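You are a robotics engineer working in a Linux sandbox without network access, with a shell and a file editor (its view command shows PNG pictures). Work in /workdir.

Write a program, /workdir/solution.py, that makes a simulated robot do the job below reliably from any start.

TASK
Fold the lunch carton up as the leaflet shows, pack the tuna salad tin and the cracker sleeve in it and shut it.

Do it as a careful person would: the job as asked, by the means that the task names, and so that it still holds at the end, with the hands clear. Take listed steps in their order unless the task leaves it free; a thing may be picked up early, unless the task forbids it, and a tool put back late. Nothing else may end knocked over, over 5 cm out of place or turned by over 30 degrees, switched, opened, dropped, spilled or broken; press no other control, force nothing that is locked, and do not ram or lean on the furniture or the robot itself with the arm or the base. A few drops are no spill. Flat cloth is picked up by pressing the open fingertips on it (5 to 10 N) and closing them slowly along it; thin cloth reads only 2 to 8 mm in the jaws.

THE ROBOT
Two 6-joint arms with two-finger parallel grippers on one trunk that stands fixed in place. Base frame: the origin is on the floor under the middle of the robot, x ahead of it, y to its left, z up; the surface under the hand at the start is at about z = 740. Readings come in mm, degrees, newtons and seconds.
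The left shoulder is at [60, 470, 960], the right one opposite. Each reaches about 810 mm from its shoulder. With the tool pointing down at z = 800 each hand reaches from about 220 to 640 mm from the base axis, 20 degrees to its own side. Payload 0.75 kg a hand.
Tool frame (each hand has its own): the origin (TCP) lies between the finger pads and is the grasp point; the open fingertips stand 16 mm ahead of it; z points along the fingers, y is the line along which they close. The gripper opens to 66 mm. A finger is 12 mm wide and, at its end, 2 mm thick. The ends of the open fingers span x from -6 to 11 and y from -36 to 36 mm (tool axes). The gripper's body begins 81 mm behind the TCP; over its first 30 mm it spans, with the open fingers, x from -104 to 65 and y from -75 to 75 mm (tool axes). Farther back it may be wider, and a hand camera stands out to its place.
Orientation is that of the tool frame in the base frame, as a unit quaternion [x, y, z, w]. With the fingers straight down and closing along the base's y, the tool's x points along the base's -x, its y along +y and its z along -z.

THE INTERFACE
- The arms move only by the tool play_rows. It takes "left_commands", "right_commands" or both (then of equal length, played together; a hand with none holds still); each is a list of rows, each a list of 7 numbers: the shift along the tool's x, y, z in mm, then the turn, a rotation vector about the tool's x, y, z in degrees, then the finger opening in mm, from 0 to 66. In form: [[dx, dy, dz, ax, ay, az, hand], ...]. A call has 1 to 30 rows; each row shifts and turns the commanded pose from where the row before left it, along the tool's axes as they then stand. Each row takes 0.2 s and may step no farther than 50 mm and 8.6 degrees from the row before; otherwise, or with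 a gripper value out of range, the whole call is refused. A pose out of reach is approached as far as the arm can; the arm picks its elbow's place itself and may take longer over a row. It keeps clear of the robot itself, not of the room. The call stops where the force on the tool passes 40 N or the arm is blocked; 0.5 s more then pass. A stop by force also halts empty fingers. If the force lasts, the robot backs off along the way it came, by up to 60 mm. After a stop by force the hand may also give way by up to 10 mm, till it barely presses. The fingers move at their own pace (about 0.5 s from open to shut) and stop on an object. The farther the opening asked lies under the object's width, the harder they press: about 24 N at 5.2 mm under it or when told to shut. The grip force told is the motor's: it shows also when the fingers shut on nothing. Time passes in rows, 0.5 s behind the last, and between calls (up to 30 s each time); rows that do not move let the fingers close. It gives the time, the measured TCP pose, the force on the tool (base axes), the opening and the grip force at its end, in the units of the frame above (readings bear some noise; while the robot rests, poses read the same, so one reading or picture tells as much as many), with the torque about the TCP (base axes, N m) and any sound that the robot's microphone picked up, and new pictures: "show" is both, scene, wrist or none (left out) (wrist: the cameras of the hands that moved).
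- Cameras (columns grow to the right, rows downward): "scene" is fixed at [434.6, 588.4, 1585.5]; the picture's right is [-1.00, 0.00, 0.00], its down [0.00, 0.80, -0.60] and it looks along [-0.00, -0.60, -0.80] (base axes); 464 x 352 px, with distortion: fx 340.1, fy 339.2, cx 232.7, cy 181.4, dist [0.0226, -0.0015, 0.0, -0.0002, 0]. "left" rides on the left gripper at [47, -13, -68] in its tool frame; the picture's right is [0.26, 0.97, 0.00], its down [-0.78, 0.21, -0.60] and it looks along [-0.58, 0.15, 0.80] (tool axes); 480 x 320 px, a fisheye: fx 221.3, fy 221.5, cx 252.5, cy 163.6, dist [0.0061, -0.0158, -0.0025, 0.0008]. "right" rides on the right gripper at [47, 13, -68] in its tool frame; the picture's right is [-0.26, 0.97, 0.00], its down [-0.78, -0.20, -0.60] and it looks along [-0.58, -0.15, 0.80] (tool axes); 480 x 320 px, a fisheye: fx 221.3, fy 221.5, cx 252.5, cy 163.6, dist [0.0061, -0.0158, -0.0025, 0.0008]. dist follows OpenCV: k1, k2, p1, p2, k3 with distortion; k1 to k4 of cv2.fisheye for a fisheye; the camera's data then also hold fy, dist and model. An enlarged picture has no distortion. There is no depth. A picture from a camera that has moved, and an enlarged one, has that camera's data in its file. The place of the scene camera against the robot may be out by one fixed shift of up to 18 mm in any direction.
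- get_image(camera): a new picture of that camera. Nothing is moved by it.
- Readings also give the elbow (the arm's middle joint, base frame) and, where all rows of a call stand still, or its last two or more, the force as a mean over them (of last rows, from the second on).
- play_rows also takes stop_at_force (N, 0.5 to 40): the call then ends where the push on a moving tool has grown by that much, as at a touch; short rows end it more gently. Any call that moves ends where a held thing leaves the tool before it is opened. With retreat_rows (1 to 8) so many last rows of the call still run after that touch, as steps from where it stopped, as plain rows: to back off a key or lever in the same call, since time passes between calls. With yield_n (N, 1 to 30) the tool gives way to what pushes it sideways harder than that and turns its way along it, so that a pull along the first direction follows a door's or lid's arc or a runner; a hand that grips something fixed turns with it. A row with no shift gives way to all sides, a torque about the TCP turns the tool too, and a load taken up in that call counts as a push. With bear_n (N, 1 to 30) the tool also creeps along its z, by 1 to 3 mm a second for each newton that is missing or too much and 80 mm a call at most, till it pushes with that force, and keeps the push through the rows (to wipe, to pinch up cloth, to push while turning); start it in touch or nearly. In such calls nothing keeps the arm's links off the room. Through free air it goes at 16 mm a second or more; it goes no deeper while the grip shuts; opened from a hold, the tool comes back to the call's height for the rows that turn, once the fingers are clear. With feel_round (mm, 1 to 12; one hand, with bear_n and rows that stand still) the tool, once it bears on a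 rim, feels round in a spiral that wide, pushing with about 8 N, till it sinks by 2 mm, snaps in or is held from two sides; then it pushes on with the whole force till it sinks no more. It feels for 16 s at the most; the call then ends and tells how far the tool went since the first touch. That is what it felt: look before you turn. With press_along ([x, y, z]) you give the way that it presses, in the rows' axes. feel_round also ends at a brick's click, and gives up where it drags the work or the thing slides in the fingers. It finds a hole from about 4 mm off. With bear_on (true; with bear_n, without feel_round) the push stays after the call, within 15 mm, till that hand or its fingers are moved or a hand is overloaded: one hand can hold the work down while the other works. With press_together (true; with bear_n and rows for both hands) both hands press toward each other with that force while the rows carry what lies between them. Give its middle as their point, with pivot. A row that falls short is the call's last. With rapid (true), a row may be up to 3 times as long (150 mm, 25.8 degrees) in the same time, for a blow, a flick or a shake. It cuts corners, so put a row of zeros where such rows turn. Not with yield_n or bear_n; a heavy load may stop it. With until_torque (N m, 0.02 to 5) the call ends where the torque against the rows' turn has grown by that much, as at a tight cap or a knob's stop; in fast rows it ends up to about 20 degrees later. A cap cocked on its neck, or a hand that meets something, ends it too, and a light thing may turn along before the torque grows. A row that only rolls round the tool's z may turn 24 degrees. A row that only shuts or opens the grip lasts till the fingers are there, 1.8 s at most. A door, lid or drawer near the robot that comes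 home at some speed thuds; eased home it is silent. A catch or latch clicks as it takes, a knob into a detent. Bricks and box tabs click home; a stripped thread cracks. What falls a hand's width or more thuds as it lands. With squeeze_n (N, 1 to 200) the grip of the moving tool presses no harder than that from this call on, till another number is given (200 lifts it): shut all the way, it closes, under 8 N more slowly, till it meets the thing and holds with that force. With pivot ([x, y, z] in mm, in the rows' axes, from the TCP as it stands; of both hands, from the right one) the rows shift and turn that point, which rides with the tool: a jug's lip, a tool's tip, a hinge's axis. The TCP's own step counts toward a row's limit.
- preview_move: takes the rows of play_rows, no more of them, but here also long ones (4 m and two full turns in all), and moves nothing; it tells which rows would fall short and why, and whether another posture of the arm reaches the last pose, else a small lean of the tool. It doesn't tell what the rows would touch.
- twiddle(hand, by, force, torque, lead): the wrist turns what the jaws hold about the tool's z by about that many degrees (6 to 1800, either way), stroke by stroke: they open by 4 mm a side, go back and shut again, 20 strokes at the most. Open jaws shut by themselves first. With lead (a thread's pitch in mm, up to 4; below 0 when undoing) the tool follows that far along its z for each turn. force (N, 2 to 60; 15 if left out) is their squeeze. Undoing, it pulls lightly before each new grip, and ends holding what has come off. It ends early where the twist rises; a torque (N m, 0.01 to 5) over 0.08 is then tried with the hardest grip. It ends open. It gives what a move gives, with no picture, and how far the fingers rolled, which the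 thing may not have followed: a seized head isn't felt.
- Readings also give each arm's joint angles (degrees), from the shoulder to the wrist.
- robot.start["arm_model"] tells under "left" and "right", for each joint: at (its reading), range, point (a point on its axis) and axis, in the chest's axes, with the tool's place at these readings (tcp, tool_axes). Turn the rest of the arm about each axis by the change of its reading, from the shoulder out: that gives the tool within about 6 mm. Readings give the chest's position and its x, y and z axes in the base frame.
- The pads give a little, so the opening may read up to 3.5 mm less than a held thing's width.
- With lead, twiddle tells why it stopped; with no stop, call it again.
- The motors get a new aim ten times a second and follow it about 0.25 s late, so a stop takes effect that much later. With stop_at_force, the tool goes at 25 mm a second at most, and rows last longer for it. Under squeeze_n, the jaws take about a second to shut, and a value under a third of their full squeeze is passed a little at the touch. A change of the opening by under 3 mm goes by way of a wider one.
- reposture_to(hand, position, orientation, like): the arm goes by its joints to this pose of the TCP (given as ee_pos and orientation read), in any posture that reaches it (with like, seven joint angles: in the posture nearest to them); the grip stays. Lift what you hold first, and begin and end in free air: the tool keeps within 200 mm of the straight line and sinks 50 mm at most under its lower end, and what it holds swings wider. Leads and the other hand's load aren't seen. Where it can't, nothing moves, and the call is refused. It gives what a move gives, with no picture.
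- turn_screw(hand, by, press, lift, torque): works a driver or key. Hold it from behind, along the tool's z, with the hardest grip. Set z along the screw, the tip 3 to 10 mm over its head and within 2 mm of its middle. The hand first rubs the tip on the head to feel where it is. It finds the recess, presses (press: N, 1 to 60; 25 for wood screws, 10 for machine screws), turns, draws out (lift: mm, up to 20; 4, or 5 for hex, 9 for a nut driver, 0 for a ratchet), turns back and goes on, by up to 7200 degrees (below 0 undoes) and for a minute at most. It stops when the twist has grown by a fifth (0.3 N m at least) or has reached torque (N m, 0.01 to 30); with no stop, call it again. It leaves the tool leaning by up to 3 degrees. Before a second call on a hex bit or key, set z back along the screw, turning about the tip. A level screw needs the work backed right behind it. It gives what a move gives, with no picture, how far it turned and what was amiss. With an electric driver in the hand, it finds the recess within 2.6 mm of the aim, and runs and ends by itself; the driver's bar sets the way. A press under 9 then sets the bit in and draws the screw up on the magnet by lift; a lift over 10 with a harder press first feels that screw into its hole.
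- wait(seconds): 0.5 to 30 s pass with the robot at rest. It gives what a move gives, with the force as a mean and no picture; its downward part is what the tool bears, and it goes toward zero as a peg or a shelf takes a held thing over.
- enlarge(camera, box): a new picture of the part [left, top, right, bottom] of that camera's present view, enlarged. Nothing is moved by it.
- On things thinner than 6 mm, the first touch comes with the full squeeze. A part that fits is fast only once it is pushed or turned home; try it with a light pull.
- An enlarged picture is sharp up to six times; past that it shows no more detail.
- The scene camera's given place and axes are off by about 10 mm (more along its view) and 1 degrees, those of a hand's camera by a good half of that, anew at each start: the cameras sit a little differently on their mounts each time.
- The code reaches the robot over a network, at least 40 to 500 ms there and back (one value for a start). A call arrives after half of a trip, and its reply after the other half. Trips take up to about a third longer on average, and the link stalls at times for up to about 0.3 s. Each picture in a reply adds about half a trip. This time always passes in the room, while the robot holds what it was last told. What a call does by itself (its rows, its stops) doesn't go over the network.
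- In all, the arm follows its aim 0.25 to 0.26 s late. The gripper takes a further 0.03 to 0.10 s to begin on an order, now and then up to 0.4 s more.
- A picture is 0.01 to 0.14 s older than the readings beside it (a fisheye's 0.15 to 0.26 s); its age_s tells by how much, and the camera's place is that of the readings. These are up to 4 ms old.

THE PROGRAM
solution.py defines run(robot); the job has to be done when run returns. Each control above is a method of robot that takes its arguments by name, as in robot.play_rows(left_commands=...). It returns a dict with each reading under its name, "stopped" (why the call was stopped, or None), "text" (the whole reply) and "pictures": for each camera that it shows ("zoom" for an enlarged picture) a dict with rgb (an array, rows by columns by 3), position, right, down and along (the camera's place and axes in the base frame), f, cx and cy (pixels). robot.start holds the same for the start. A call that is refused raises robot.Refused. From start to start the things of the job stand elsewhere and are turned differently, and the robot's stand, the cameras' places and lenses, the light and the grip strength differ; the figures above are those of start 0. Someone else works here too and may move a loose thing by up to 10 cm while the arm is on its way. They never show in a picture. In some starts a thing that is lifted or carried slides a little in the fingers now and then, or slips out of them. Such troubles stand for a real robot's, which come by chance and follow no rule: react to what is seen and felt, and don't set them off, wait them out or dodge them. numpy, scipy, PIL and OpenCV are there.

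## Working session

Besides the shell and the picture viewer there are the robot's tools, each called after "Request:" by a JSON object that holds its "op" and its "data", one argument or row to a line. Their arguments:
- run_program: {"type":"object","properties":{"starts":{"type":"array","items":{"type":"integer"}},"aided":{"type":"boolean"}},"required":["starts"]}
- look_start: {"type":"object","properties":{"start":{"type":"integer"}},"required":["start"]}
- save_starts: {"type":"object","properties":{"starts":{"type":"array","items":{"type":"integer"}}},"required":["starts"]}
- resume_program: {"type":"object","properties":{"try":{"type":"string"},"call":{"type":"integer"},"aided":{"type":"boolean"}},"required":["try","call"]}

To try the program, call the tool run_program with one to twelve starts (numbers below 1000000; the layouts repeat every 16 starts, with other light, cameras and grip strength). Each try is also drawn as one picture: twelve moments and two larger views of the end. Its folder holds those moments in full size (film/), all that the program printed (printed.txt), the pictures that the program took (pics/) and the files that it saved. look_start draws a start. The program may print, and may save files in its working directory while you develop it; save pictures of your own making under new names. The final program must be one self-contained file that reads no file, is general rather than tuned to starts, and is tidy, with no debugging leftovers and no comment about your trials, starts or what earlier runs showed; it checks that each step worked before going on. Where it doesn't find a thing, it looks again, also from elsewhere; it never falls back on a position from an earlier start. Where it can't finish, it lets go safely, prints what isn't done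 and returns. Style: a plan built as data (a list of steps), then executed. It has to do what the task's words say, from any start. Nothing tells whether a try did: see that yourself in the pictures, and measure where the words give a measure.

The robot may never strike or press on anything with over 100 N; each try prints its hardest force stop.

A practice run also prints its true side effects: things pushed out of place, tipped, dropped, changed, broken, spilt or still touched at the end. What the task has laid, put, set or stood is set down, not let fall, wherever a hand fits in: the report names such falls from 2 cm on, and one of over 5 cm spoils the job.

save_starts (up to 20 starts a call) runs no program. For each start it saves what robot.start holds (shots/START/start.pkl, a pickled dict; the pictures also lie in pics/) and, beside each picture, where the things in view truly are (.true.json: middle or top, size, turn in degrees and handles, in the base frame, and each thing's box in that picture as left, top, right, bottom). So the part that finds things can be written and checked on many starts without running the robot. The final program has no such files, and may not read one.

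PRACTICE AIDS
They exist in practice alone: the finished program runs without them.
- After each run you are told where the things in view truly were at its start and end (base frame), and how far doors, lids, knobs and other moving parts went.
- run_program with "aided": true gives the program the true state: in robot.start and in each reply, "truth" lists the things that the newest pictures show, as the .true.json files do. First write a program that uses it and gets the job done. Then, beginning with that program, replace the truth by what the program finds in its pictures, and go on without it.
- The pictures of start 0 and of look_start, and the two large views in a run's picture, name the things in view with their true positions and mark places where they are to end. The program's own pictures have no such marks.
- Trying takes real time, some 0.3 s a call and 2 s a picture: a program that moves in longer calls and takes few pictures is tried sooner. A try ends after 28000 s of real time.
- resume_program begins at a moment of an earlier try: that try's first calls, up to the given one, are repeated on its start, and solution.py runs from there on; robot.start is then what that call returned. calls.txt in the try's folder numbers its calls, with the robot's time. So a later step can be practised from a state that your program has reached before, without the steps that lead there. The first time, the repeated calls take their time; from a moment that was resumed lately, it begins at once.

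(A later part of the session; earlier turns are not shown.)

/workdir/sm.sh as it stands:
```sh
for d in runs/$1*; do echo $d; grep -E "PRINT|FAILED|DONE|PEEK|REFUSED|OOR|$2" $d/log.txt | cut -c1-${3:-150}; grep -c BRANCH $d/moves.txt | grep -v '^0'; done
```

View /workdir/v/m.png

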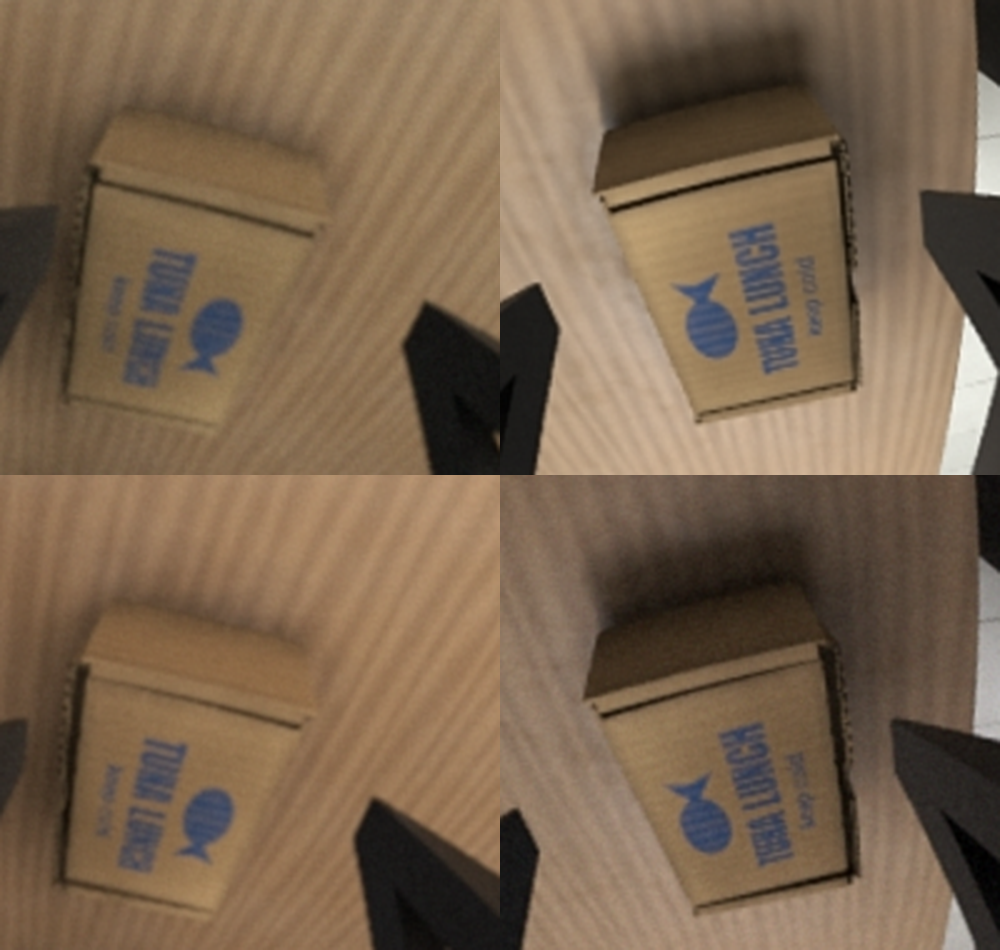

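Request:
{"op": "run_program", "data": {
  "starts": [0,2,4,8,9,11,13,14,15],
  "aided": true
}}

```text
start 0: the program ran to its end; ended at 1110 s after 606 calls; force stops 0; side effects: none; picture: runs/093_start0/film.png
truly, at the start (base frame, mm): lunch carton middle [382.0, -1.0, 741.0], turned -92.0 degrees; tuna salad tin middle [433.0, 342.0, 749.0], turned -69.0 degrees; lunch carton inside top [386.0, -1.0, 743.0], turned -92.0 degrees; cracker sleeve middle [360.0, -313.0, 749.0], turned -81.0 degrees; lunch carton left front ear middle [306.0, 102.0, 741.0], turned to -0.0 degrees (shut 90.0, open 0.0); lunch carton left outer wall middle [386.0, 114.0, 741.0], turned to -0.0 degrees (shut 90.0, open 0.0); lunch carton left wall top middle [387.0, 148.0, 741.0], turned to -0.0 degrees (shut 90.0, open 0.0); lunch carton left inner wall middle [388.0, 182.0, 741.0], turned to -0.0 degrees (shut 90.0, open 0.0); lunch carton right wall top middle [377.0, -151.0, 741.0], turned to -0.0 degrees (shut 90.0, open 0.0); lunch carton right front ear middle [300.0, -100.0, 741.0], turned to -0.0 degrees (shut 90.0, open 0.0); lunch carton right inner wall middle [376.0, -185.0, 741.0], turned to -0.0 degrees (shut 90.0, open 0.0); lunch carton right outer wall middle [378.0, -116.0, 741.0], turned to -0.0 degrees (shut 90.0, open 0.0); lunch carton front wall middle [302.0, 1.0, 741.0], turned to 0.0 degrees (shut 90.0, open 0.0); lunch carton left back ear middle [464.0, 97.0, 741.0], turned to 0.0 degrees (shut 90.0, open 0.0); lunch carton right back ear middle [458.0, -105.0, 741.0], turned to 0.0 degrees (shut 90.0, open 0.0); lunch carton back wall middle [463.0, -4.0, 741.0], turned to -0.0 degrees (shut 90.0, open 0.0)
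truly, at the end (base frame, mm): lunch carton middle [351.0, 21.0, 741.0], turned -91.0 degrees; tuna salad tin middle [354.0, -10.0, 752.0], turned -2.0 degrees; lunch carton inside top [355.0, 21.0, 743.0], turned -91.0 degrees; cracker sleeve middle [354.0, 46.0, 752.0], turned 179.0 degrees; lunch carton right wall top middle [349.0, -60.0, 804.0], turned to 94.8 degrees (shut 90.0, open 0.0); lunch carton left wall top middle [352.0, 101.0, 804.0], turned to 94.2 degrees (shut 90.0, open 0.0); lunch carton right lid wing middle [351.0, -51.0, 779.0], turned to 92.1 degrees (shut 90.0, open 0.0); lunch carton left lid wing middle [354.0, 92.0, 779.0], turned to 92.3 degrees (shut 90.0, open 0.0); lunch carton right outer wall middle [349.0, -63.0, 773.0], turned to 89.6 degrees (shut 90.0, open 0.0); lunch carton left outer wall middle [352.0, 104.0, 773.0], turned to 89.6 degrees (shut 90.0, open 0.0); lunch carton right inner wall middle [349.0, -56.0, 773.0], turned to 84.6 degrees (shut 90.0, open 0.0); lunch carton left inner wall middle [352.0, 97.0, 773.0], turned to 85.1 degrees (shut 90.0, open 0.0); lunch carton right front ear middle [320.0, -59.0, 773.0], turned to 89.4 degrees (shut 90.0, open 0.0); lunch carton left front ear middle [323.0, 101.0, 773.0], turned to 89.4 degrees (shut 90.0, open 0.0); lunch carton right back ear middle [376.0, -60.0, 771.0], turned to 89.4 degrees (shut 90.0, open 0.0); lunch carton left back ear middle [379.0, 100.0, 771.0], turned to 89.4 degrees (shut 90.0, open 0.0)
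truly, parts that move: lunch carton left front ear turns from 90 (shut) to 0 (open) degrees: -0 at the start, -27.9 to 172 on the way, 89.4 at the end; lunch carton left outer wall turns from 90 (shut) to 0 (open) degrees: -0 at the start, -0.3 to 90.5 on the way, 89.6 at the end; lunch carton left wall top turns from 90 (shut) to 0 (open) degrees: -0 at the start, -0 to 94.8 on the way, 94.2 at the end; lunch carton left inner wall turns from 90 (shut) to 0 (open) degrees: -0 at the start, -0 to 104.1 on the way, 85.1 at the end; lunch carton right wall top turns from 90 (shut) to 0 (open) degrees: -0 at the start, -0.1 to 96.5 on the way, 94.8 at the end; lunch carton right front ear turns from 90 (shut) to 0 (open) degrees: -0 at the start, -27.9 to 172 on the way, 89.4 at the end; lunch carton right inner wall turns from 90 (shut) to 0 (open) degrees: -0 at the start, -0.1 to 113.3 on the way, 84.6 at the end; lunch carton right outer wall turns from 90 (shut) to 0 (open) degrees: -0 at the start, -0.2 to 90.5 on the way, 89.6 at the end

start 2: the program ran to its end; ended at 1070 s after 608 calls; force stops 0; side effects: none; picture: runs/093_start2/film.png
truly, at the start (base frame, mm): lunch carton middle [345.0, -27.0, 741.0], turned -118.0 degrees; tuna salad tin middle [333.0, 303.0, 749.0], turned -82.0 degrees; lunch carton inside top [348.0, -28.0, 743.0], turned -118.0 degrees; cracker sleeve middle [445.0, -318.0, 749.0], turned -93.0 degrees; lunch carton left front ear middle [322.0, 100.0, 741.0], turned to -0.0 degrees (shut 90.0, open 0.0); lunch carton left outer wall middle [398.0, 75.0, 741.0], turned to -0.0 degrees (shut 90.0, open 0.0); lunch carton left wall top middle [414.0, 106.0, 741.0], turned to -0.0 degrees (shut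 90.0, open 0.0); lunch carton left inner wall middle [430.0, 136.0, 741.0], turned to -0.0 degrees (shut 90.0, open 0.0); lunch carton front wall middle [274.0, 11.0, 741.0], turned to 0.0 degrees (shut 90.0, open 0.0); lunch carton left back ear middle [462.0, 26.0, 741.0], turned to 0.0 degrees (shut 90.0, open 0.0); lunch carton back wall middle [416.0, -64.0, 741.0], turned to -0.0 degrees (shut 90.0, open 0.0); lunch carton right lid wing middle [441.0, -185.0, 741.0], turned to 0.0 degrees (shut 90.0, open 0.0); lunch carton right back ear middle [368.0, -153.0, 741.0], turned to 0.0 degrees (shut 90.0, open 0.0); lunch carton right front ear middle [228.0, -80.0, 741.0], turned to -0.0 degrees (shut 90.0, open 0.0); lunch carton left lid wing middle [530.0, -16.0, 741.0], turned to 0.0 degrees (shut 90.0, open 0.0); lunch carton right inner wall middle [259.0, -189.0, 741.0], turned to -0.0 degrees (shut 90.0, open 0.0)
truly, at the end (base frame, mm): tuna salad tin middle [349.0, -5.0, 752.0], turned -4.0 degrees; cracker sleeve middle [352.0, 49.0, 752.0], turned 179.0 degrees; lunch carton right wall top middle [347.0, -56.0, 804.0], turned to 94.8 degrees (shut 90.0, open 0.0); lunch carton left wall top middle [351.0, 104.0, 804.0], turned to 93.8 degrees (shut 90.0, open 0.0); lunch carton right lid wing middle [349.0, -47.0, 779.0], turned to 92.3 degrees (shut 90.0, open 0.0); lunch carton left lid wing middle [353.0, 95.0, 779.0], turned to 92.4 degrees (shut 90.0, open 0.0); lunch carton right outer wall middle [347.0, -59.0, 773.0], turned to 89.6 degrees (shut 90.0, open 0.0); lunch carton left outer wall middle [352.0, 108.0, 773.0], turned to 89.6 degrees (shut 90.0, open 0.0); lunch carton right inner wall middle [347.0, -52.0, 773.0], turned to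 84.6 degrees (shut 90.0, open 0.0); lunch carton left inner wall middle [351.0, 100.0, 773.0], turned to 85.5 degrees (shut 90.0, open 0.0); lunch carton left front ear middle [322.0, 105.0, 773.0], turned to 89.4 degrees (shut 90.0, open 0.0); lunch carton lid middle [349.0, 24.0, 802.0], turned to 91.6 degrees (shut 90.0, open 0.0); lunch carton tuck flap middle [303.0, 25.0, 772.0], turned to 87.9 degrees (shut 90.0, open 0.0); lunch carton front wall middle [298.0, 26.0, 773.0], turned to 86.0 degrees (shut 90.0, open 0.0); lunch carton back wall middle [397.0, 23.0, 773.0], turned to 91.2 degrees (shut 90.0, open 0.0)
truly, parts that move: lunch carton left front ear turns from 90 (shut) to 0 (open) degrees: -0 at the start, -24.3 to 172 on the way, 89.4 at the end; lunch carton left outer wall turns from 90 (shut) to 0 (open) degrees: -0 at the start, -0 to 90.4 on the way, 89.6 at the end; lunch carton left wall top turns from 90 (shut) to 0 (open) degrees: -0 at the start, -0 to 94.2 on the way, 93.8 at the end; lunch carton left inner wall turns from 90 (shut) to 0 (open) degrees: -0 at the start, -0 to 113.3 on the way, 85.5 at the end; lunch carton front wall turns from 90 (shut) to 0 (open) degrees: 0 at the start, 0 to 145.2 on the way, 86 at the end; lunch carton left back ear turns from 90 (shut) to 0 (open) degrees: 0 at the start, -14.2 to 136.2 on the way, 89.4 at the end; lunch carton back wall turns from 90 (shut) to 0 (open) degrees: -0 at the start, -0.2 to 143.1 on the way, 91.2 at the end; lunch carton right lid wing turns from 90 (shut) to 0 (open) degrees: 0 at the start, 0 to 172 on the way, 92.3 at the end

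start 4: the program ran to its end; ended at 1192 s after 603 calls; force stops 0; side effects: none; picture: runs/093_start4/film.png
truly, at the start (base frame, mm): lunch carton middle [354.0, -33.0, 741.0], turned -53.0 degrees; tuna salad tin middle [357.0, 306.0, 749.0], turned -102.0 degrees; lunch carton inside top [357.0, -31.0, 743.0], turned -53.0 degrees; cracker sleeve middle [389.0, -297.0, 749.0], turned -64.0 degrees; lunch carton left lid wing middle [424.0, 138.0, 741.0], turned to 0.0 degrees (shut 90.0, open 0.0); lunch carton left back ear middle [356.0, 95.0, 741.0], turned to 0.0 degrees (shut 90.0, open 0.0); lunch carton left wall top middle [264.0, 86.0, 741.0], turned to -0.0 degrees (shut 90.0, open 0.0); lunch carton left inner wall middle [244.0, 114.0, 741.0], turned to -0.0 degrees (shut 90.0, open 0.0); lunch carton left outer wall middle [285.0, 59.0, 741.0], turned to -0.0 degrees (shut 90.0, open 0.0); lunch carton right front ear middle [352.0, -162.0, 741.0], turned to -0.0 degrees (shut 90.0, open 0.0); lunch carton lid middle [482.0, 63.0, 741.0], turned to -0.0 degrees (shut 90.0, open 0.0); lunch carton back wall middle [419.0, 15.0, 741.0], turned to -0.0 degrees (shut 90.0, open 0.0); lunch carton tuck flap middle [542.0, 108.0, 741.0], turned to -0.0 degrees (shut 90.0, open 0.0); lunch carton right wall top middle [444.0, -153.0, 741.0], turned to -0.0 degrees (shut 90.0, open 0.0); lunch carton right outer wall middle [423.0, -125.0, 741.0], turned to -0.0 degrees (shut 90.0, open 0.0); lunch carton right inner wall middle [465.0, -180.0, 741.0], turned to -0.0 degrees (shut 90.0, open 0.0)
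truly, at the end (base frame, mm): lunch carton middle [350.0, 18.0, 741.0], turned -92.0 degrees; tuna salad tin middle [352.0, -11.0, 752.0], turned -4.0 degrees; lunch carton inside top [354.0, 18.0, 743.0], turned -92.0 degrees; lunch carton right wall top middle [347.0, -62.0, 804.0], turned to 94.8 degrees (shut 90.0, open 0.0); lunch carton left wall top middle [353.0, 98.0, 804.0], turned to 93.5 degrees (shut 90.0, open 0.0); lunch carton right lid wing middle [349.0, -53.0, 779.0], turned to 93.4 degrees (shut 90.0, open 0.0); lunch carton left lid wing middle [354.0, 89.0, 779.0], turned to 93.4 degrees (shut 90.0, open 0.0); lunch carton right outer wall middle [347.0, -65.0, 773.0], turned to 89.6 degrees (shut 90.0, open 0.0); lunch carton left outer wall middle [353.0, 102.0, 773.0], turned to 89.6 degrees (shut 90.0, open 0.0); lunch carton right inner wall middle [347.0, -58.0, 773.0], turned to 84.6 degrees (shut 90.0, open 0.0); lunch carton left inner wall middle [352.0, 94.0, 773.0], turned to 85.8 degrees (shut 90.0, open 0.0); lunch carton left front ear middle [323.0, 99.0, 773.0], turned to 89.4 degrees (shut 90.0, open 0.0); lunch carton right back ear middle [374.0, -63.0, 771.0], turned to 89.4 degrees (shut 90.0, open 0.0); lunch carton left back ear middle [380.0, 97.0, 771.0], turned to 89.4 degrees (shut 90.0, open 0.0); lunch carton lid middle [350.0, 18.0, 802.0], turned to 91.6 degrees (shut 90.0, open 0.0); lunch carton tuck flap middle [303.0, 20.0, 772.0], turned to 87.9 degrees (shut 90.0, open 0.0)
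truly, parts that move: lunch carton left lid wing turns from 90 (shut) to 0 (open) degrees: 0 at the start, -1.2 to 172 on the way, 93.4 at the end; lunch carton left back ear turns from 90 (shut) to 0 (open) degrees: 0 at the start, -11.8 to 130.6 on the way, 89.4 at the end; lunch carton left wall top turns from 90 (shut) to 0 (open) degrees: -0 at the start, -0 to 94.5 on the way, 93.5 at the end; lunch carton left inner wall turns from 90 (shut) to 0 (open) degrees: -0 at the start, -0 to 110.7 on the way, 85.8 at the end; lunch carton left outer wall turns from 90 (shut) to 0 (open) degrees: -0 at the start, -0 to 90.5 on the way, 89.6 at the end; lunch carton right front ear turns from 90 (shut) to 0 (open) degrees: -0 at the start, -29.2 to 172 on the way, 89.4 at the end; lunch carton lid turns from 90 (shut) to 0 (open) degrees: -0 at the start, -4.7 to 91.6 on the way, 91.6 at the end; lunch carton back wall turns from 90 (shut) to 0 (open) degrees: -0 at the start, -0.1 to 141.9 on the way, 91.2 at the end

start 8: the program ran to its end; ended at 1044 s after 593 calls; force stops 0; side effects: none; picture: runs/093_start8/film.png
truly, at the start (base frame, mm): lunch carton middle [327.0, 14.0, 741.0], turned -73.0 degrees; tuna salad tin middle [432.0, 310.0, 749.0], turned -106.0 degrees; lunch carton inside top [331.0, 15.0, 743.0], turned -73.0 degrees; cracker sleeve middle [308.0, -285.0, 749.0], turned -82.0 degrees; lunch carton left back ear middle [373.0, 134.0, 741.0], turned to 0.0 degrees (shut 90.0, open 0.0); lunch carton left lid wing middle [451.0, 151.0, 741.0], turned to 0.0 degrees (shut 90.0, open 0.0); lunch carton left inner wall middle [273.0, 190.0, 741.0], turned to -0.0 degrees (shut 90.0, open 0.0); lunch carton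 right outer wall middle [360.0, -96.0, 741.0], turned to -0.0 degrees (shut 90.0, open 0.0); lunch carton right wall top middle [370.0, -129.0, 741.0], turned to -0.0 degrees (shut 90.0, open 0.0); lunch carton left wall top middle [283.0, 158.0, 741.0], turned to -0.0 degrees (shut 90.0, open 0.0); lunch carton right front ear middle [281.0, -106.0, 741.0], turned to -0.0 degrees (shut 90.0, open 0.0); lunch carton right inner wall middle [380.0, -162.0, 741.0], turned to -0.0 degrees (shut 90.0, open 0.0); lunch carton left outer wall middle [293.0, 124.0, 741.0], turned to -0.0 degrees (shut 90.0, open 0.0); lunch carton right back ear middle [432.0, -60.0, 741.0], turned to 0.0 degrees (shut 90.0, open 0.0); lunch carton front wall middle [250.0, -9.0, 741.0], turned to 0.0 degrees (shut 90.0, open 0.0); lunch carton back wall middle [404.0, 38.0, 741.0], turned to -0.0 degrees (shut 90.0, open 0.0)
truly, at the end (base frame, mm): lunch carton middle [356.0, 19.0, 741.0], turned -90.0 degrees; tuna salad tin middle [358.0, -11.0, 752.0], turned -2.0 degrees; lunch carton inside top [360.0, 19.0, 743.0], turned -90.0 degrees; cracker sleeve middle [358.0, 45.0, 752.0], turned -180.0 degrees; lunch carton right wall top middle [357.0, -61.0, 804.0], turned to 94.8 degrees (shut 90.0, open 0.0); lunch carton left wall top middle [356.0, 100.0, 804.0], turned to 93.8 degrees (shut 90.0, open 0.0); lunch carton right lid wing middle [359.0, -52.0, 779.0], turned to 92.1 degrees (shut 90.0, open 0.0); lunch carton right outer wall middle [357.0, -64.0, 773.0], turned to 89.6 degrees (shut 90.0, open 0.0); lunch carton left lid wing middle [358.0, 91.0, 779.0], turned to 91.5 degrees (shut 90.0, open 0.0); lunch carton left outer wall middle [356.0, 103.0, 773.0], turned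 to 89.6 degrees (shut 90.0, open 0.0); lunch carton right inner wall middle [357.0, -57.0, 773.0], turned to 84.5 degrees (shut 90.0, open 0.0); lunch carton right front ear middle [328.0, -61.0, 773.0], turned to 89.4 degrees (shut 90.0, open 0.0); lunch carton left front ear middle [327.0, 99.0, 773.0], turned to 89.4 degrees (shut 90.0, open 0.0); lunch carton left inner wall middle [356.0, 96.0, 773.0], turned to 85.5 degrees (shut 90.0, open 0.0); lunch carton right back ear middle [384.0, -61.0, 771.0], turned to 89.4 degrees (shut 90.0, open 0.0); lunch carton left back ear middle [383.0, 100.0, 771.0], turned to 89.4 degrees (shut 90.0, open 0.0)
truly, parts that move: lunch carton left back ear turns from 90 (shut) to 0 (open) degrees: 0 at the start, -12.6 to 136.5 on the way, 89.4 at the end; lunch carton left lid wing turns from 90 (shut) to 0 (open) degrees: 0 at the start, -0.6 to 172 on the way, 91.5 at the end; lunch carton left inner wall turns from 90 (shut) to 0 (open) degrees: -0 at the start, -0.1 to 112.7 on the way, 85.5 at the end; lunch carton right outer wall turns from 90 (shut) to 0 (open) degrees: -0 at the start, -0.2 to 90.5 on the way, 89.6 at the end; lunch carton right wall top turns from 90 (shut) to 0 (open) degrees: -0 at the start, -0 to 96.4 on the way, 94.8 at the end; lunch carton left wall top turns from 90 (shut) to 0 (open) degrees: -0 at the start, -0 to 94.6 on the way, 93.8 at the end; lunch carton right front ear turns from 90 (shut) to 0 (open) degrees: -0 at the start, -27.9 to 172 on the way, 89.4 at the end; lunch carton right inner wall turns from 90 (shut) to 0 (open) degrees: -0 at the start, -0 to 112.6 on the way, 84.5 at the end

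start 9: the program ran to its end; ended at 1057 s after 604 calls; force stops 0; side effects: none; picture: runs/093_start9/film.png
truly, at the start (base frame, mm): lunch carton middle [368.0, 89.0, 741.0], turned -124.0 degrees; tuna salad tin middle [379.0, 353.0, 749.0], turned -112.0 degrees; lunch carton inside top [372.0, 87.0, 743.0], turned -124.0 degrees; cracker sleeve middle [370.0, -192.0, 749.0], turned -124.0 degrees; lunch carton right back ear middle [378.0, -39.0, 741.0], turned to 0.0 degrees (shut 90.0, open 0.0); lunch carton right outer wall middle [305.0, -7.0, 741.0], turned to -0.0 degrees (shut 90.0, open 0.0); lunch carton right wall top middle [286.0, -36.0, 741.0], turned to -0.0 degrees (shut 90.0, open 0.0); lunch carton right inner wall middle [267.0, -64.0, 741.0], turned to -0.0 degrees (shut 90.0, open 0.0); lunch carton right lid wing middle [449.0, -78.0, 741.0], turned to 0.0 degrees (shut 90.0, open 0.0); lunch carton back wall middle [436.0, 44.0, 741.0], turned to -0.0 degrees (shut 90.0, open 0.0); lunch carton right front ear middle [247.0, 48.0, 741.0], turned to -0.0 degrees (shut 90.0, open 0.0); lunch carton left inner wall middle [470.0, 242.0, 741.0], turned to -0.0 degrees (shut 90.0, open 0.0); lunch carton lid middle [501.0, 1.0, 741.0], turned to -0.0 degrees (shut 90.0, open 0.0); lunch carton front wall middle [302.0, 133.0, 741.0], turned to 0.0 degrees (shut 90.0, open 0.0); lunch carton left wall top middle [451.0, 214.0, 741.0], turned to -0.0 degrees (shut 90.0, open 0.0); lunch carton left outer wall middle [432.0, 185.0, 741.0], turned to -0.0 degrees (shut 90.0, open 0.0)
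truly, at the end (base frame, mm): lunch carton middle [345.0, 19.0, 741.0], turned -91.0 degrees; tuna salad tin middle [348.0, -10.0, 752.0], turned -1.0 degrees; lunch carton inside top [349.0, 19.0, 743.0], turned -91.0 degrees; cracker sleeve middle [346.0, 44.0, 752.0], turned 179.0 degrees; lunch carton right wall top middle [343.0, -61.0, 804.0], turned to 94.8 degrees (shut 90.0, open 0.0); lunch carton left wall top middle [346.0, 100.0, 804.0], turned to 93.8 degrees (shut 90.0, open 0.0); lunch carton right lid wing middle [345.0, -52.0, 779.0], turned to 92.1 degrees (shut 90.0, open 0.0); lunch carton right outer wall middle [343.0, -64.0, 773.0], turned to 89.6 degrees (shut 90.0, open 0.0); lunch carton left lid wing middle [348.0, 91.0, 779.0], turned to 91.8 degrees (shut 90.0, open 0.0); lunch carton right inner wall middle [343.0, -57.0, 773.0], turned to 84.6 degrees (shut 90.0, open 0.0); lunch carton left outer wall middle [346.0, 103.0, 773.0], turned to 89.6 degrees (shut 90.0, open 0.0); lunch carton right front ear middle [314.0, -60.0, 773.0], turned to 89.4 degrees (shut 90.0, open 0.0); lunch carton left inner wall middle [346.0, 96.0, 773.0], turned to 85.6 degrees (shut 90.0, open 0.0); lunch carton right back ear middle [370.0, -61.0, 771.0], turned to 89.4 degrees (shut 90.0, open 0.0); lunch carton left front ear middle [317.0, 100.0, 773.0], turned to 89.4 degrees (shut 90.0, open 0.0); lunch carton left back ear middle [373.0, 99.0, 771.0], turned to 89.4 degrees (shut 90.0, open 0.0)
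truly, parts that move: lunch carton right back ear turns from 90 (shut) to 0 (open) degrees: 0 at the start, -13.9 to 141.9 on the way, 89.4 at the end; lunch carton right outer wall turns from 90 (shut) to 0 (open) degrees: -0 at the start, -0.1 to 90.5 on the way, 89.6 at the end; lunch carton right wall top turns from 90 (shut) to 0 (open) degrees: -0 at the start, -0 to 97.8 on the way, 94.8 at the end; lunch carton right inner wall turns from 90 (shut) to 0 (open) degrees: -0 at the start, -0 to 111.9 on the way, 84.6 at the end; lunch carton right lid wing turns from 90 (shut) to 0 (open) degrees: 0 at the start, -0.7 to 172 on the way, 92.1 at the end; lunch carton back wall turns from 90 (shut) to 0 (open) degrees: -0 at the start, -0.1 to 142.9 on the way, 91.2 at the end; lunch carton right front ear turns from 90 (shut) to 0 (open) degrees: -0 at the start, -24.1 to 172 on the way, 89.4 at the end; lunch carton left inner wall turns from 90 (shut) to 0 (open) degrees: -0 at the start, -0 to 113.7 on the way, 85.6 at the end

start 11: the program ran to its end; ended at 1465 s after 701 calls; force stops 0; side effects: none; picture: runs/093_start11/film.png
truly, at the start (base frame, mm): lunch carton middle [387.0, 8.0, 741.0], turned -61.0 degrees; tuna salad tin middle [414.0, 342.0, 749.0], turned -111.0 degrees; lunch carton inside top [390.0, 10.0, 743.0], turned -61.0 degrees; cracker sleeve middle [336.0, -301.0, 749.0], turned -117.0 degrees; lunch carton right front ear middle [367.0, -119.0, 741.0], turned to -0.0 degrees (shut 90.0, open 0.0); lunch carton right wall top middle [459.0, -123.0, 741.0], turned to -0.0 degrees (shut 90.0, open 0.0); lunch carton right inner wall middle [476.0, -153.0, 741.0], turned to -0.0 degrees (shut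 90.0, open 0.0); lunch carton right outer wall middle [443.0, -93.0, 741.0], turned to -0.0 degrees (shut 90.0, open 0.0); lunch carton front wall middle [317.0, -31.0, 741.0], turned to 0.0 degrees (shut 90.0, open 0.0); lunch carton right back ear middle [505.0, -42.0, 741.0], turned to 0.0 degrees (shut 90.0, open 0.0); lunch carton left wall top middle [314.0, 139.0, 741.0], turned to -0.0 degrees (shut 90.0, open 0.0); lunch carton left inner wall middle [298.0, 169.0, 741.0], turned to -0.0 degrees (shut 90.0, open 0.0); lunch carton left outer wall middle [331.0, 109.0, 741.0], turned to -0.0 degrees (shut 90.0, open 0.0); lunch carton left back ear middle [407.0, 135.0, 741.0], turned to 0.0 degrees (shut 90.0, open 0.0); lunch carton left front ear middle [269.0, 58.0, 741.0], turned to -0.0 degrees (shut 90.0, open 0.0); lunch carton back wall middle [457.0, 47.0, 741.0], turned to -0.0 degrees (shut 90.0, open 0.0)
truly, at the end (base frame, mm): lunch carton middle [330.0, 13.0, 741.0], turned -85.0 degrees; tuna salad tin middle [333.0, -17.0, 752.0], turned -1.0 degrees; lunch carton inside top [334.0, 14.0, 743.0], turned -85.0 degrees; lunch carton right wall top middle [337.0, -66.0, 804.0], turned to 94.3 degrees (shut 90.0, open 0.0); lunch carton left wall top middle [323.0, 93.0, 804.0], turned to 94.0 degrees (shut 90.0, open 0.0); lunch carton right lid wing middle [338.0, -57.0, 779.0], turned to 93.9 degrees (shut 90.0, open 0.0); lunch carton left lid wing middle [326.0, 84.0, 779.0], turned to 93.1 degrees (shut 90.0, open 0.0); lunch carton right outer wall middle [338.0, -70.0, 773.0], turned to 89.6 degrees (shut 90.0, open 0.0); lunch carton left outer wall middle [323.0, 97.0, 773.0], turned to 89.6 degrees (shut 90.0, open 0.0); lunch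 carton right inner wall middle [337.0, -63.0, 773.0], turned to 85.0 degrees (shut 90.0, open 0.0); lunch carton left inner wall middle [323.0, 89.0, 773.0], turned to 85.3 degrees (shut 90.0, open 0.0); lunch carton left front ear middle [295.0, 91.0, 772.0], turned to 89.4 degrees (shut 90.0, open 0.0); lunch carton right front ear middle [309.0, -69.0, 772.0], turned to 89.4 degrees (shut 90.0, open 0.0); lunch carton left back ear middle [350.0, 96.0, 771.0], turned to 89.4 degrees (shut 90.0, open 0.0); lunch carton lid middle [331.0, 13.0, 802.0], turned to 91.8 degrees (shut 90.0, open 0.0); lunch carton front wall middle [281.0, 9.0, 773.0], turned to 89.0 degrees (shut 90.0, open 0.0)
truly, parts that move: lunch carton right front ear turns from 90 (shut) to 0 (open) degrees: -0 at the start, -32.8 to 172 on the way, 89.4 at the end; lunch carton right wall top turns from 90 (shut) to 0 (open) degrees: -0 at the start, -0 to 97.4 on the way, 94.3 at the end; lunch carton right inner wall turns from 90 (shut) to 0 (open) degrees: -0 at the start, -0 to 113.9 on the way, 85 at the end; lunch carton right outer wall turns from 90 (shut) to 0 (open) degrees: -0 at the start, -0.2 to 90.5 on the way, 89.6 at the end; lunch carton front wall turns from 90 (shut) to 0 (open) degrees: 0 at the start, 0 to 148.1 on the way, 89 at the end; lunch carton right back ear turns from 90 (shut) to 0 (open) degrees: 0 at the start, -13.7 to 140.3 on the way, 89.4 at the end; lunch carton left wall top turns from 90 (shut) to 0 (open) degrees: -0 at the start, -0 to 94.9 on the way, 94 at the end; lunch carton left inner wall turns from 90 (shut) to 0 (open) degrees: -0 at the start, -0 to 113.1 on the way, 85.3 at the end

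start 13: the program ran to its end; ended at 1264 s after 605 calls; force stops 0; side effects: none; picture: runs/093_start13/film.png
truly, at the start (base frame, mm): lunch carton middle [369.0, 86.0, 741.0], turned -114.0 degrees; tuna salad tin middle [366.0, 323.0, 749.0], turned -61.0 degrees; lunch carton inside top [372.0, 85.0, 743.0], turned -114.0 degrees; cracker sleeve middle [440.0, -341.0, 749.0], turned -64.0 degrees; lunch carton right inner wall middle [293.0, -81.0, 741.0], turned to -0.0 degrees (shut 90.0, open 0.0); lunch carton right wall top middle [307.0, -50.0, 741.0], turned to -0.0 degrees (shut 90.0, open 0.0); lunch carton left front ear middle [339.0, 211.0, 741.0], turned to -0.0 degrees (shut 90.0, open 0.0); lunch carton front wall middle [296.0, 119.0, 741.0], turned to 0.0 degrees (shut 90.0, open 0.0); lunch carton right outer wall middle [321.0, -18.0, 741.0], turned to -0.0 degrees (shut 90.0, open 0.0); lunch carton right front ear middle [255.0, 27.0, 741.0], turned to -0.0 degrees (shut 90.0, open 0.0); lunch carton left outer wall middle [416.0, 191.0, 741.0], turned to -0.0 degrees (shut 90.0, open 0.0); lunch carton right back ear middle [399.0, -39.0, 741.0], turned to 0.0 degrees (shut 90.0, open 0.0); lunch carton left wall top middle [431.0, 223.0, 741.0], turned to -0.0 degrees (shut 90.0, open 0.0); lunch carton left inner wall middle [445.0, 254.0, 741.0], turned to -0.0 degrees (shut 90.0, open 0.0); lunch carton left back ear middle [483.0, 146.0, 741.0], turned to 0.0 degrees (shut 90.0, open 0.0); lunch carton back wall middle [442.0, 53.0, 741.0], turned to -0.0 degrees (shut 90.0, open 0.0)
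truly, at the end (base frame, mm): lunch carton middle [349.0, 20.0, 741.0], turned -91.0 degrees; tuna salad tin middle [352.0, -12.0, 752.0], turned -2.0 degrees; lunch carton inside top [353.0, 19.0, 743.0], turned -91.0 degrees; cracker sleeve middle [351.0, 44.0, 752.0], turned 179.0 degrees; lunch carton left wall top middle [351.0, 100.0, 804.0], turned to 92.4 degrees (shut 90.0, open 0.0); lunch carton right wall top middle [347.0, -61.0, 804.0], turned to 94.7 degrees (shut 90.0, open 0.0); lunch carton left lid wing middle [352.0, 90.0, 779.0], turned to 93.9 degrees (shut 90.0, open 0.0); lunch carton left outer wall middle [351.0, 103.0, 773.0], turned to 89.6 degrees (shut 90.0, open 0.0); lunch carton right lid wing middle [349.0, -51.0, 779.0], turned to 93.4 degrees (shut 90.0, open 0.0); lunch carton right outer wall middle [347.0, -64.0, 773.0], turned to 89.6 degrees (shut 90.0, open 0.0); lunch carton left inner wall middle [350.0, 96.0, 774.0], turned to 87.0 degrees (shut 90.0, open 0.0); lunch carton left front ear middle [321.0, 100.0, 773.0], turned to 89.4 degrees (shut 90.0, open 0.0); lunch carton right inner wall middle [348.0, -57.0, 773.0], turned to 84.6 degrees (shut 90.0, open 0.0); lunch carton right front ear middle [318.0, -60.0, 773.0], turned to 89.4 degrees (shut 90.0, open 0.0); lunch carton left back ear middle [377.0, 99.0, 771.0], turned to 89.4 degrees (shut 90.0, open 0.0); lunch carton right back ear middle [374.0, -61.0, 771.0], turned to 89.4 degrees (shut 90.0, open 0.0)
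truly, parts that move: lunch carton right inner wall turns from 90 (shut) to 0 (open) degrees: -0 at the start, -0 to 112.9 on the way, 84.6 at the end; lunch carton right wall top turns from 90 (shut) to 0 (open) degrees: -0 at the start, -0 to 96.6 on the way, 94.7 at the end; lunch carton left front ear turns from 90 (shut) to 0 (open) degrees: -0 at the start, -22.6 to 172 on the way, 89.4 at the end; lunch carton front wall turns from 90 (shut) to 0 (open) degrees: 0 at the start, 0 to 144.5 on the way, 86.5 at the end; lunch carton right outer wall turns from 90 (shut) to 0 (open) degrees: -0 at the start, -0.2 to 90.6 on the way, 89.6 at the end; lunch carton right front ear turns from 90 (shut) to 0 (open) degrees: -0 at the start, -22.6 to 172 on the way, 89.4 at the end; lunch carton left outer wall turns from 90 (shut) to 0 (open) degrees: -0 at the start, -0 to 90.5 on the way, 89.6 at the end; lunch carton right back ear turns from 90 (shut) to 0 (open) degrees: 0 at the start, -11.4 to 139.7 on the way, 89.4 at the end

start 14: the program ran to its end; ended at 1067 s after 577 calls; force stops 0; side effects: none; picture: runs/093_start14/film.png
truly, at the start (base frame, mm): lunch carton middle [362.0, -36.0, 741.0], turned -112.0 degrees; tuna salad tin middle [430.0, 333.0, 749.0], turned -121.0 degrees; lunch carton inside top [366.0, -37.0, 743.0], turned -112.0 degrees; cracker sleeve middle [376.0, -348.0, 749.0], turned -109.0 degrees; lunch carton left front ear middle [327.0, 88.0, 741.0], turned to -0.0 degrees (shut 90.0, open 0.0); lunch carton left outer wall middle [405.0, 71.0, 741.0], turned to -0.0 degrees (shut 90.0, open 0.0); lunch carton left wall top middle [418.0, 103.0, 741.0], turned to -0.0 degrees (shut 90.0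, open 0.0); lunch carton left inner wall middle [430.0, 135.0, 741.0], turned to -0.0 degrees (shut 90.0, open 0.0); lunch carton front wall middle [288.0, -6.0, 741.0], turned to 0.0 degrees (shut 90.0, open 0.0); lunch carton left back ear middle [473.0, 29.0, 741.0], turned to 0.0 degrees (shut 90.0, open 0.0); lunch carton right back ear middle [398.0, -159.0, 741.0], turned to 0.0 degrees (shut 90.0, open 0.0); lunch carton right wall top middle [307.0, -175.0, 741.0], turned to -0.0 degrees (shut 90.0, open 0.0); lunch carton right inner wall middle [294.0, -207.0, 741.0], turned to -0.0 degrees (shut 90.0, open 0.0); lunch carton right outer wall middle [320.0, -143.0, 741.0], turned to -0.0 degrees (shut 90.0, open 0.0); lunch carton back wall middle [437.0, -66.0, 741.0], turned to -0.0 degrees (shut 90.0, open 0.0); lunch carton right lid wing middle [475.0, -183.0, 741.0], turned to 0.0 degrees (shut 90.0, open 0.0)
truly, at the end (base frame, mm): lunch carton middle [345.0, 20.0, 741.0], turned -91.0 degrees; tuna salad tin middle [345.0, -9.0, 752.0], turned 1.0 degrees; lunch carton inside top [349.0, 20.0, 743.0], turned -91.0 degrees; lunch carton right wall top middle [342.0, -60.0, 804.0], turned to 94.8 degrees (shut 90.0, open 0.0); lunch carton left wall top middle [347.0, 101.0, 804.0], turned to 94.4 degrees (shut 90.0, open 0.0); lunch carton right lid wing middle [345.0, -51.0, 779.0], turned to 92.5 degrees (shut 90.0, open 0.0); lunch carton left lid wing middle [348.0, 92.0, 779.0], turned to 92.1 degrees (shut 90.0, open 0.0); lunch carton right outer wall middle [342.0, -63.0, 773.0], turned to 89.6 degrees (shut 90.0, open 0.0); lunch carton left outer wall middle [347.0, 104.0, 773.0], turned to 89.6 degrees (shut 90.0, open 0.0); lunch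 carton right inner wall middle [343.0, -56.0, 773.0], turned to 84.6 degrees (shut 90.0, open 0.0); lunch carton right front ear middle [314.0, -59.0, 772.0], turned to 89.4 degrees (shut 90.0, open 0.0); lunch carton left inner wall middle [346.0, 97.0, 773.0], turned to 84.9 degrees (shut 90.0, open 0.0); lunch carton left front ear middle [318.0, 101.0, 772.0], turned to 89.4 degrees (shut 90.0, open 0.0); lunch carton left back ear middle [373.0, 100.0, 771.0], turned to 89.4 degrees (shut 90.0, open 0.0); lunch carton lid middle [345.0, 20.0, 802.0], turned to 91.6 degrees (shut 90.0, open 0.0); lunch carton tuck flap middle [298.0, 22.0, 772.0], turned to 88.0 degrees (shut 90.0, open 0.0)
truly, parts that move: lunch carton left front ear turns from 90 (shut) to 0 (open) degrees: -0 at the start, -26.5 to 172 on the way, 89.4 at the end; lunch carton left outer wall turns from 90 (shut) to 0 (open) degrees: -0 at the start, -0 to 90.5 on the way, 89.6 at the end; lunch carton left wall top turns from 90 (shut) to 0 (open) degrees: -0 at the start, -0 to 94.8 on the way, 94.4 at the end; lunch carton left inner wall turns from 90 (shut) to 0 (open) degrees: -0 at the start, -0 to 113.8 on the way, 84.9 at the end; lunch carton front wall turns from 90 (shut) to 0 (open) degrees: 0 at the start, 0 to 145.9 on the way, 87.9 at the end; lunch carton left back ear turns from 90 (shut) to 0 (open) degrees: 0 at the start, -12.8 to 139.1 on the way, 89.4 at the end; lunch carton right back ear turns from 90 (shut) to 0 (open) degrees: 0 at the start, -12.8 to 139.2 on the way, 89.4 at the end; lunch carton right wall top turns from 90 (shut) to 0 (open) degrees: -0 at the start, -0 to 96.4 on the way, 94.8 at the end

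start 15: the program ran to its end; ended at 1066 s after 600 calls; force stops 0; side effects: none; picture: runs/093_start15/film.png
truly, at the start (base frame, mm): lunch carton middle [332.0, 60.0, 741.0], turned -68.0 degrees; tuna salad tin middle [404.0, 354.0, 749.0], turned -53.0 degrees; lunch carton inside top [336.0, 62.0, 743.0], turned -68.0 degrees; cracker sleeve middle [383.0, -319.0, 749.0], turned -56.0 degrees; lunch carton right inner wall middle [402.0, -110.0, 741.0], turned to -0.0 degrees (shut 90.0, open 0.0); lunch carton right front ear middle [298.0, -63.0, 741.0], turned to -0.0 degrees (shut 90.0, open 0.0); lunch carton right wall top middle [389.0, -78.0, 741.0], turned to -0.0 degrees (shut 90.0, open 0.0); lunch carton right outer wall middle [376.0, -46.0, 741.0], turned to -0.0 degrees (shut 90.0, open 0.0); lunch carton right back ear middle [444.0, -3.0, 741.0], turned to 0.0 degrees (shut 90.0, open 0.0); lunch carton left back ear middle [367.0, 184.0, 741.0], turned to 0.0 degrees (shut 90.0, open 0.0); lunch carton front wall middle [258.0, 30.0, 741.0], turned to 0.0 degrees (shut 90.0, open 0.0); lunch carton left wall top middle [275.0, 199.0, 741.0], turned to -0.0 degrees (shut 90.0, open 0.0); lunch carton left inner wall middle [263.0, 230.0, 741.0], turned to -0.0 degrees (shut 90.0, open 0.0); lunch carton left outer wall middle [289.0, 167.0, 741.0], turned to -0.0 degrees (shut 90.0, open 0.0); lunch carton left lid wing middle [443.0, 208.0, 741.0], turned to 0.0 degrees (shut 90.0, open 0.0); lunch carton back wall middle [407.0, 91.0, 741.0], turned to -0.0 degrees (shut 90.0, open 0.0)
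truly, at the end (base frame, mm): lunch carton middle [357.0, 20.0, 741.0], turned -92.0 degrees; tuna salad tin middle [358.0, -12.0, 752.0], turned -2.0 degrees; lunch carton inside top [361.0, 20.0, 743.0], turned -92.0 degrees; cracker sleeve middle [359.0, 45.0, 752.0], turned 179.0 degrees; lunch carton right wall top middle [355.0, -60.0, 804.0], turned to 94.8 degrees (shut 90.0, open 0.0); lunch carton left wall top middle [359.0, 100.0, 804.0], turned to 93.7 degrees (shut 90.0, open 0.0); lunch carton right lid wing middle [357.0, -51.0, 779.0], turned to 91.8 degrees (shut 90.0, open 0.0); lunch carton right outer wall middle [355.0, -64.0, 773.0], turned to 89.6 degrees (shut 90.0, open 0.0); lunch carton right inner wall middle [355.0, -56.0, 773.0], turned to 84.6 degrees (shut 90.0, open 0.0); lunch carton right front ear middle [325.0, -59.0, 773.0], turned to 89.4 degrees (shut 90.0, open 0.0); lunch carton left lid wing middle [361.0, 91.0, 779.0], turned to 91.7 degrees (shut 90.0, open 0.0); lunch carton left outer wall middle [359.0, 103.0, 773.0], turned to 89.6 degrees (shut 90.0, open 0.0); lunch carton right back ear middle [382.0, -61.0, 771.0], turned to 89.4 degrees (shut 90.0, open 0.0); lunch carton left inner wall middle [359.0, 96.0, 773.0], turned to 85.7 degrees (shut 90.0, open 0.0); lunch carton left front ear middle [330.0, 101.0, 773.0], turned to 89.4 degrees (shut 90.0, open 0.0); lunch carton left back ear middle [386.0, 99.0, 771.0], turned to 89.4 degrees (shut 90.0, open 0.0)
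truly, parts that move: lunch carton right inner wall turns from 90 (shut) to 0 (open) degrees: -0 at the start, -0 to 112.5 on the way, 84.6 at the end; lunch carton right front ear turns from 90 (shut) to 0 (open) degrees: -0 at the start, -27.6 to 172 on the way, 89.4 at the end; lunch carton right wall top turns from 90 (shut) to 0 (open) degrees: -0 at the start, -0 to 95.1 on the way, 94.8 at the end; lunch carton right outer wall turns from 90 (shut) to 0 (open) degrees: -0 at the start, -0.2 to 90.5 on the way, 89.6 at the end; lunch carton right back ear turns from 90 (shut) to 0 (open) degrees: 0 at the start, -13.9 to 135.6 on the way, 89.4 at the end; lunch carton left back ear turns from 90 (shut) to 0 (open) degrees: 0 at the start, -13.9 to 136 on the way, 89.4 at the end; lunch carton front wall turns from 90 (shut) to 0 (open) degrees: 0 at the start, 0 to 146.3 on the way, 86.6 at the end; lunch carton left wall top turns from 90 (shut) to 0 (open) degrees: -0 at the start, -0 to 94 on the way, 93.7 at the end
```

```bash
cd /workdir; sh sm.sh 093 "WIDE|thud|crack" 170 | grep -v -E "ITEM|STEP"
```

```text
runs/093_start0
  LOOK 4 [372.4   6.3  -2.3] err [-9.6  7.5 -0.2] ag 0.51 tilt 0 WIDE
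DONE 606 1109.7
runs/093_start11
  LOOK 4 [387.3  24.1  29.7] err [ 0.5 16.1  0.7] ag 0.61 tilt 0 WIDE
  LOOK 213 [394.1   9.5  -4.4] err [0.7 0.1 0. ] ag 0.52 tilt 0 F=88 B=79 lbe=70 WIDE
  LOOK 362 [405.5  13.2   7.8] err [-0.3  1.4 -0.6] ag 0.45 tilt 0 F=90 B=83 lfe=100(95) lo=40(nan) WIDE
  LOOK 384 [406.7  12.3   7.8] err [ 0.4  1.5 -0.4] ag 0.49 tilt 0 F=90 B=83 lo=91(nan) lt=93(80) li=81(99) WIDE
  LOOK 393 [406.6  12.1   7.9] err [ 0.1  1.3 -0.6] ag 0.50 tilt 0 F=90 B=83 WIDE
   TEXT 441 pack_item:23 ["left hand OOR: row 1 (row 1: the arm would meet the robot's body; short by 4.0 mm and 0.0 degrees)"]
PRINT Trying to pack the tuna salad tin: out of reach
   TEXT 447 back_off:12 ["left hand OOR: row 1 (row 1: the arm would meet the robot's body; short by 11.0 mm and 0.0 degrees)"]
  LOOK 487 [330.2  13.7   6.3] err [-1.   0.6 -0.4] ag 0.54 tilt 0 F=88(nan) B=83(nan) WIDE
PRINT Trying to shut the lid: the tuck crease stands at 56 degrees
PRINT Trying to shut the lid: the tuck crease stands at 55 degrees
PRINT Trying to shut the lid: the tuck crease stands at 53 degrees
PRINT Trying to shut the lid: the tuck crease stands at 54 degrees
FAILED shut the lid
runs/093_start13
  LOOK 4 [363.8  70.7 -23.3] err [ -5.  -15.6   1.1] ag 0.17 tilt 0 WIDE
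  LOOK 392 [408.8   2.6   7.6] err [0.2 0.9 0.2] ag 0.54 tilt 0 F=89 B=84 WIDE
  LOOK 397 [355.   19.8  -0.3] err [2.8 1.6 0.2] ag 0.54 tilt 0 F=88 B=85 WIDE
PRINT Trying to shut the lid: the tuck crease stands at 56 degrees
DONE 605 1263.2
runs/093_start14
  LOOK 4 [368.9 -43.5 -21.6] err [ 6.8 -7.7 -0.1] ag 0.32 tilt 0 WIDE
DONE 577 1066.8
runs/093_start15
  LOOK 4 [353.   75.3  22.9] err [20.7 15.2  0.8] ag 0.30 tilt 0 WIDE
  LOOK 345 [402.3  13.2   8. ] err [-0.   0.5 -0.3] ag 0.52 tilt 0 F=88 B=87 WIDE
  LOOK 357 [404.6  14.5   8.7] err [ 0.1  0.4 -0.2] ag 0.44 tilt 0 F=88 B=83 lfe=86(94) lo=40(nan) WIDE
  LOOK 379 [404.2  14.2   9.3] err [-0.   0.6  0.1] ag 0.50 tilt 0 F=89 B=84 lo=90(nan) lt=88(nan) li=76(100) WIDE
  LOOK 390 [404.3  14.3   9. ] err [-0.   0.8  0.1] ag 0.47 tilt 0 F=89 B=84 WIDE
DONE 600 1065.9
runs/093_start2
  LOOK 4 [357.  -15.3 -26.9] err [11.9 11.5  1.1] ag 0.38 tilt 0 WIDE
PRINT Trying to pack the cracker sleeve: the cracker sleeve isn't to be seen in the tray
DONE 608 1069.6
runs/093_start4
  LOOK 4 [376.4 -32.   36.2] err [22.4  1.3 -0.8] ag 0.36 tilt 0 WIDE
  LOOK 366 [404.2  10.9   8.3] err [-0.6  1.8 -0.1] ag 0.52 tilt 1 F=88 B=83 lo=41(nan) WIDE
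DONE 603 1191.3
runs/093_start8
  LOOK 4 [323.2  -2.3  15.3] err [ -3.5 -16.3  -1.7] ag 0.44 tilt 0 WIDE
  LOOK 361 [403.8  10.4   8.1] err [-0.   0.6  0.1] ag 0.53 tilt 0 F=89 B=83 lo=39(nan) WIDE
  LOOK 395 [403.2   9.5   7.9] err [-0.1  0.8 -0.4] ag 0.53 tilt 0 F=90 B=83 WIDE
  LOOK 400 [356.9  21.6   0.4] err [-0.1  1.   0. ] ag 0.51 tilt 0 F=91 B=82 WIDE
DONE 593 1044.3
runs/093_start9
  LOOK 4 [366.8  78.9 -33.3] err [ -1.3 -10.    0.5] ag 0.95 tilt 0 WIDE
  LOOK 403 [405.5  40.4   8. ] err [ 0.   0.8 -0.3] ag 0.54 tilt 0 F=89 B=83 WIDE
  LOOK 408 [355.   20.8   0.3] err [ 0.3  1.3 -0.6] ag 0.54 tilt 0 F=89 B=83 WIDE
DONE 604 1057.3
```

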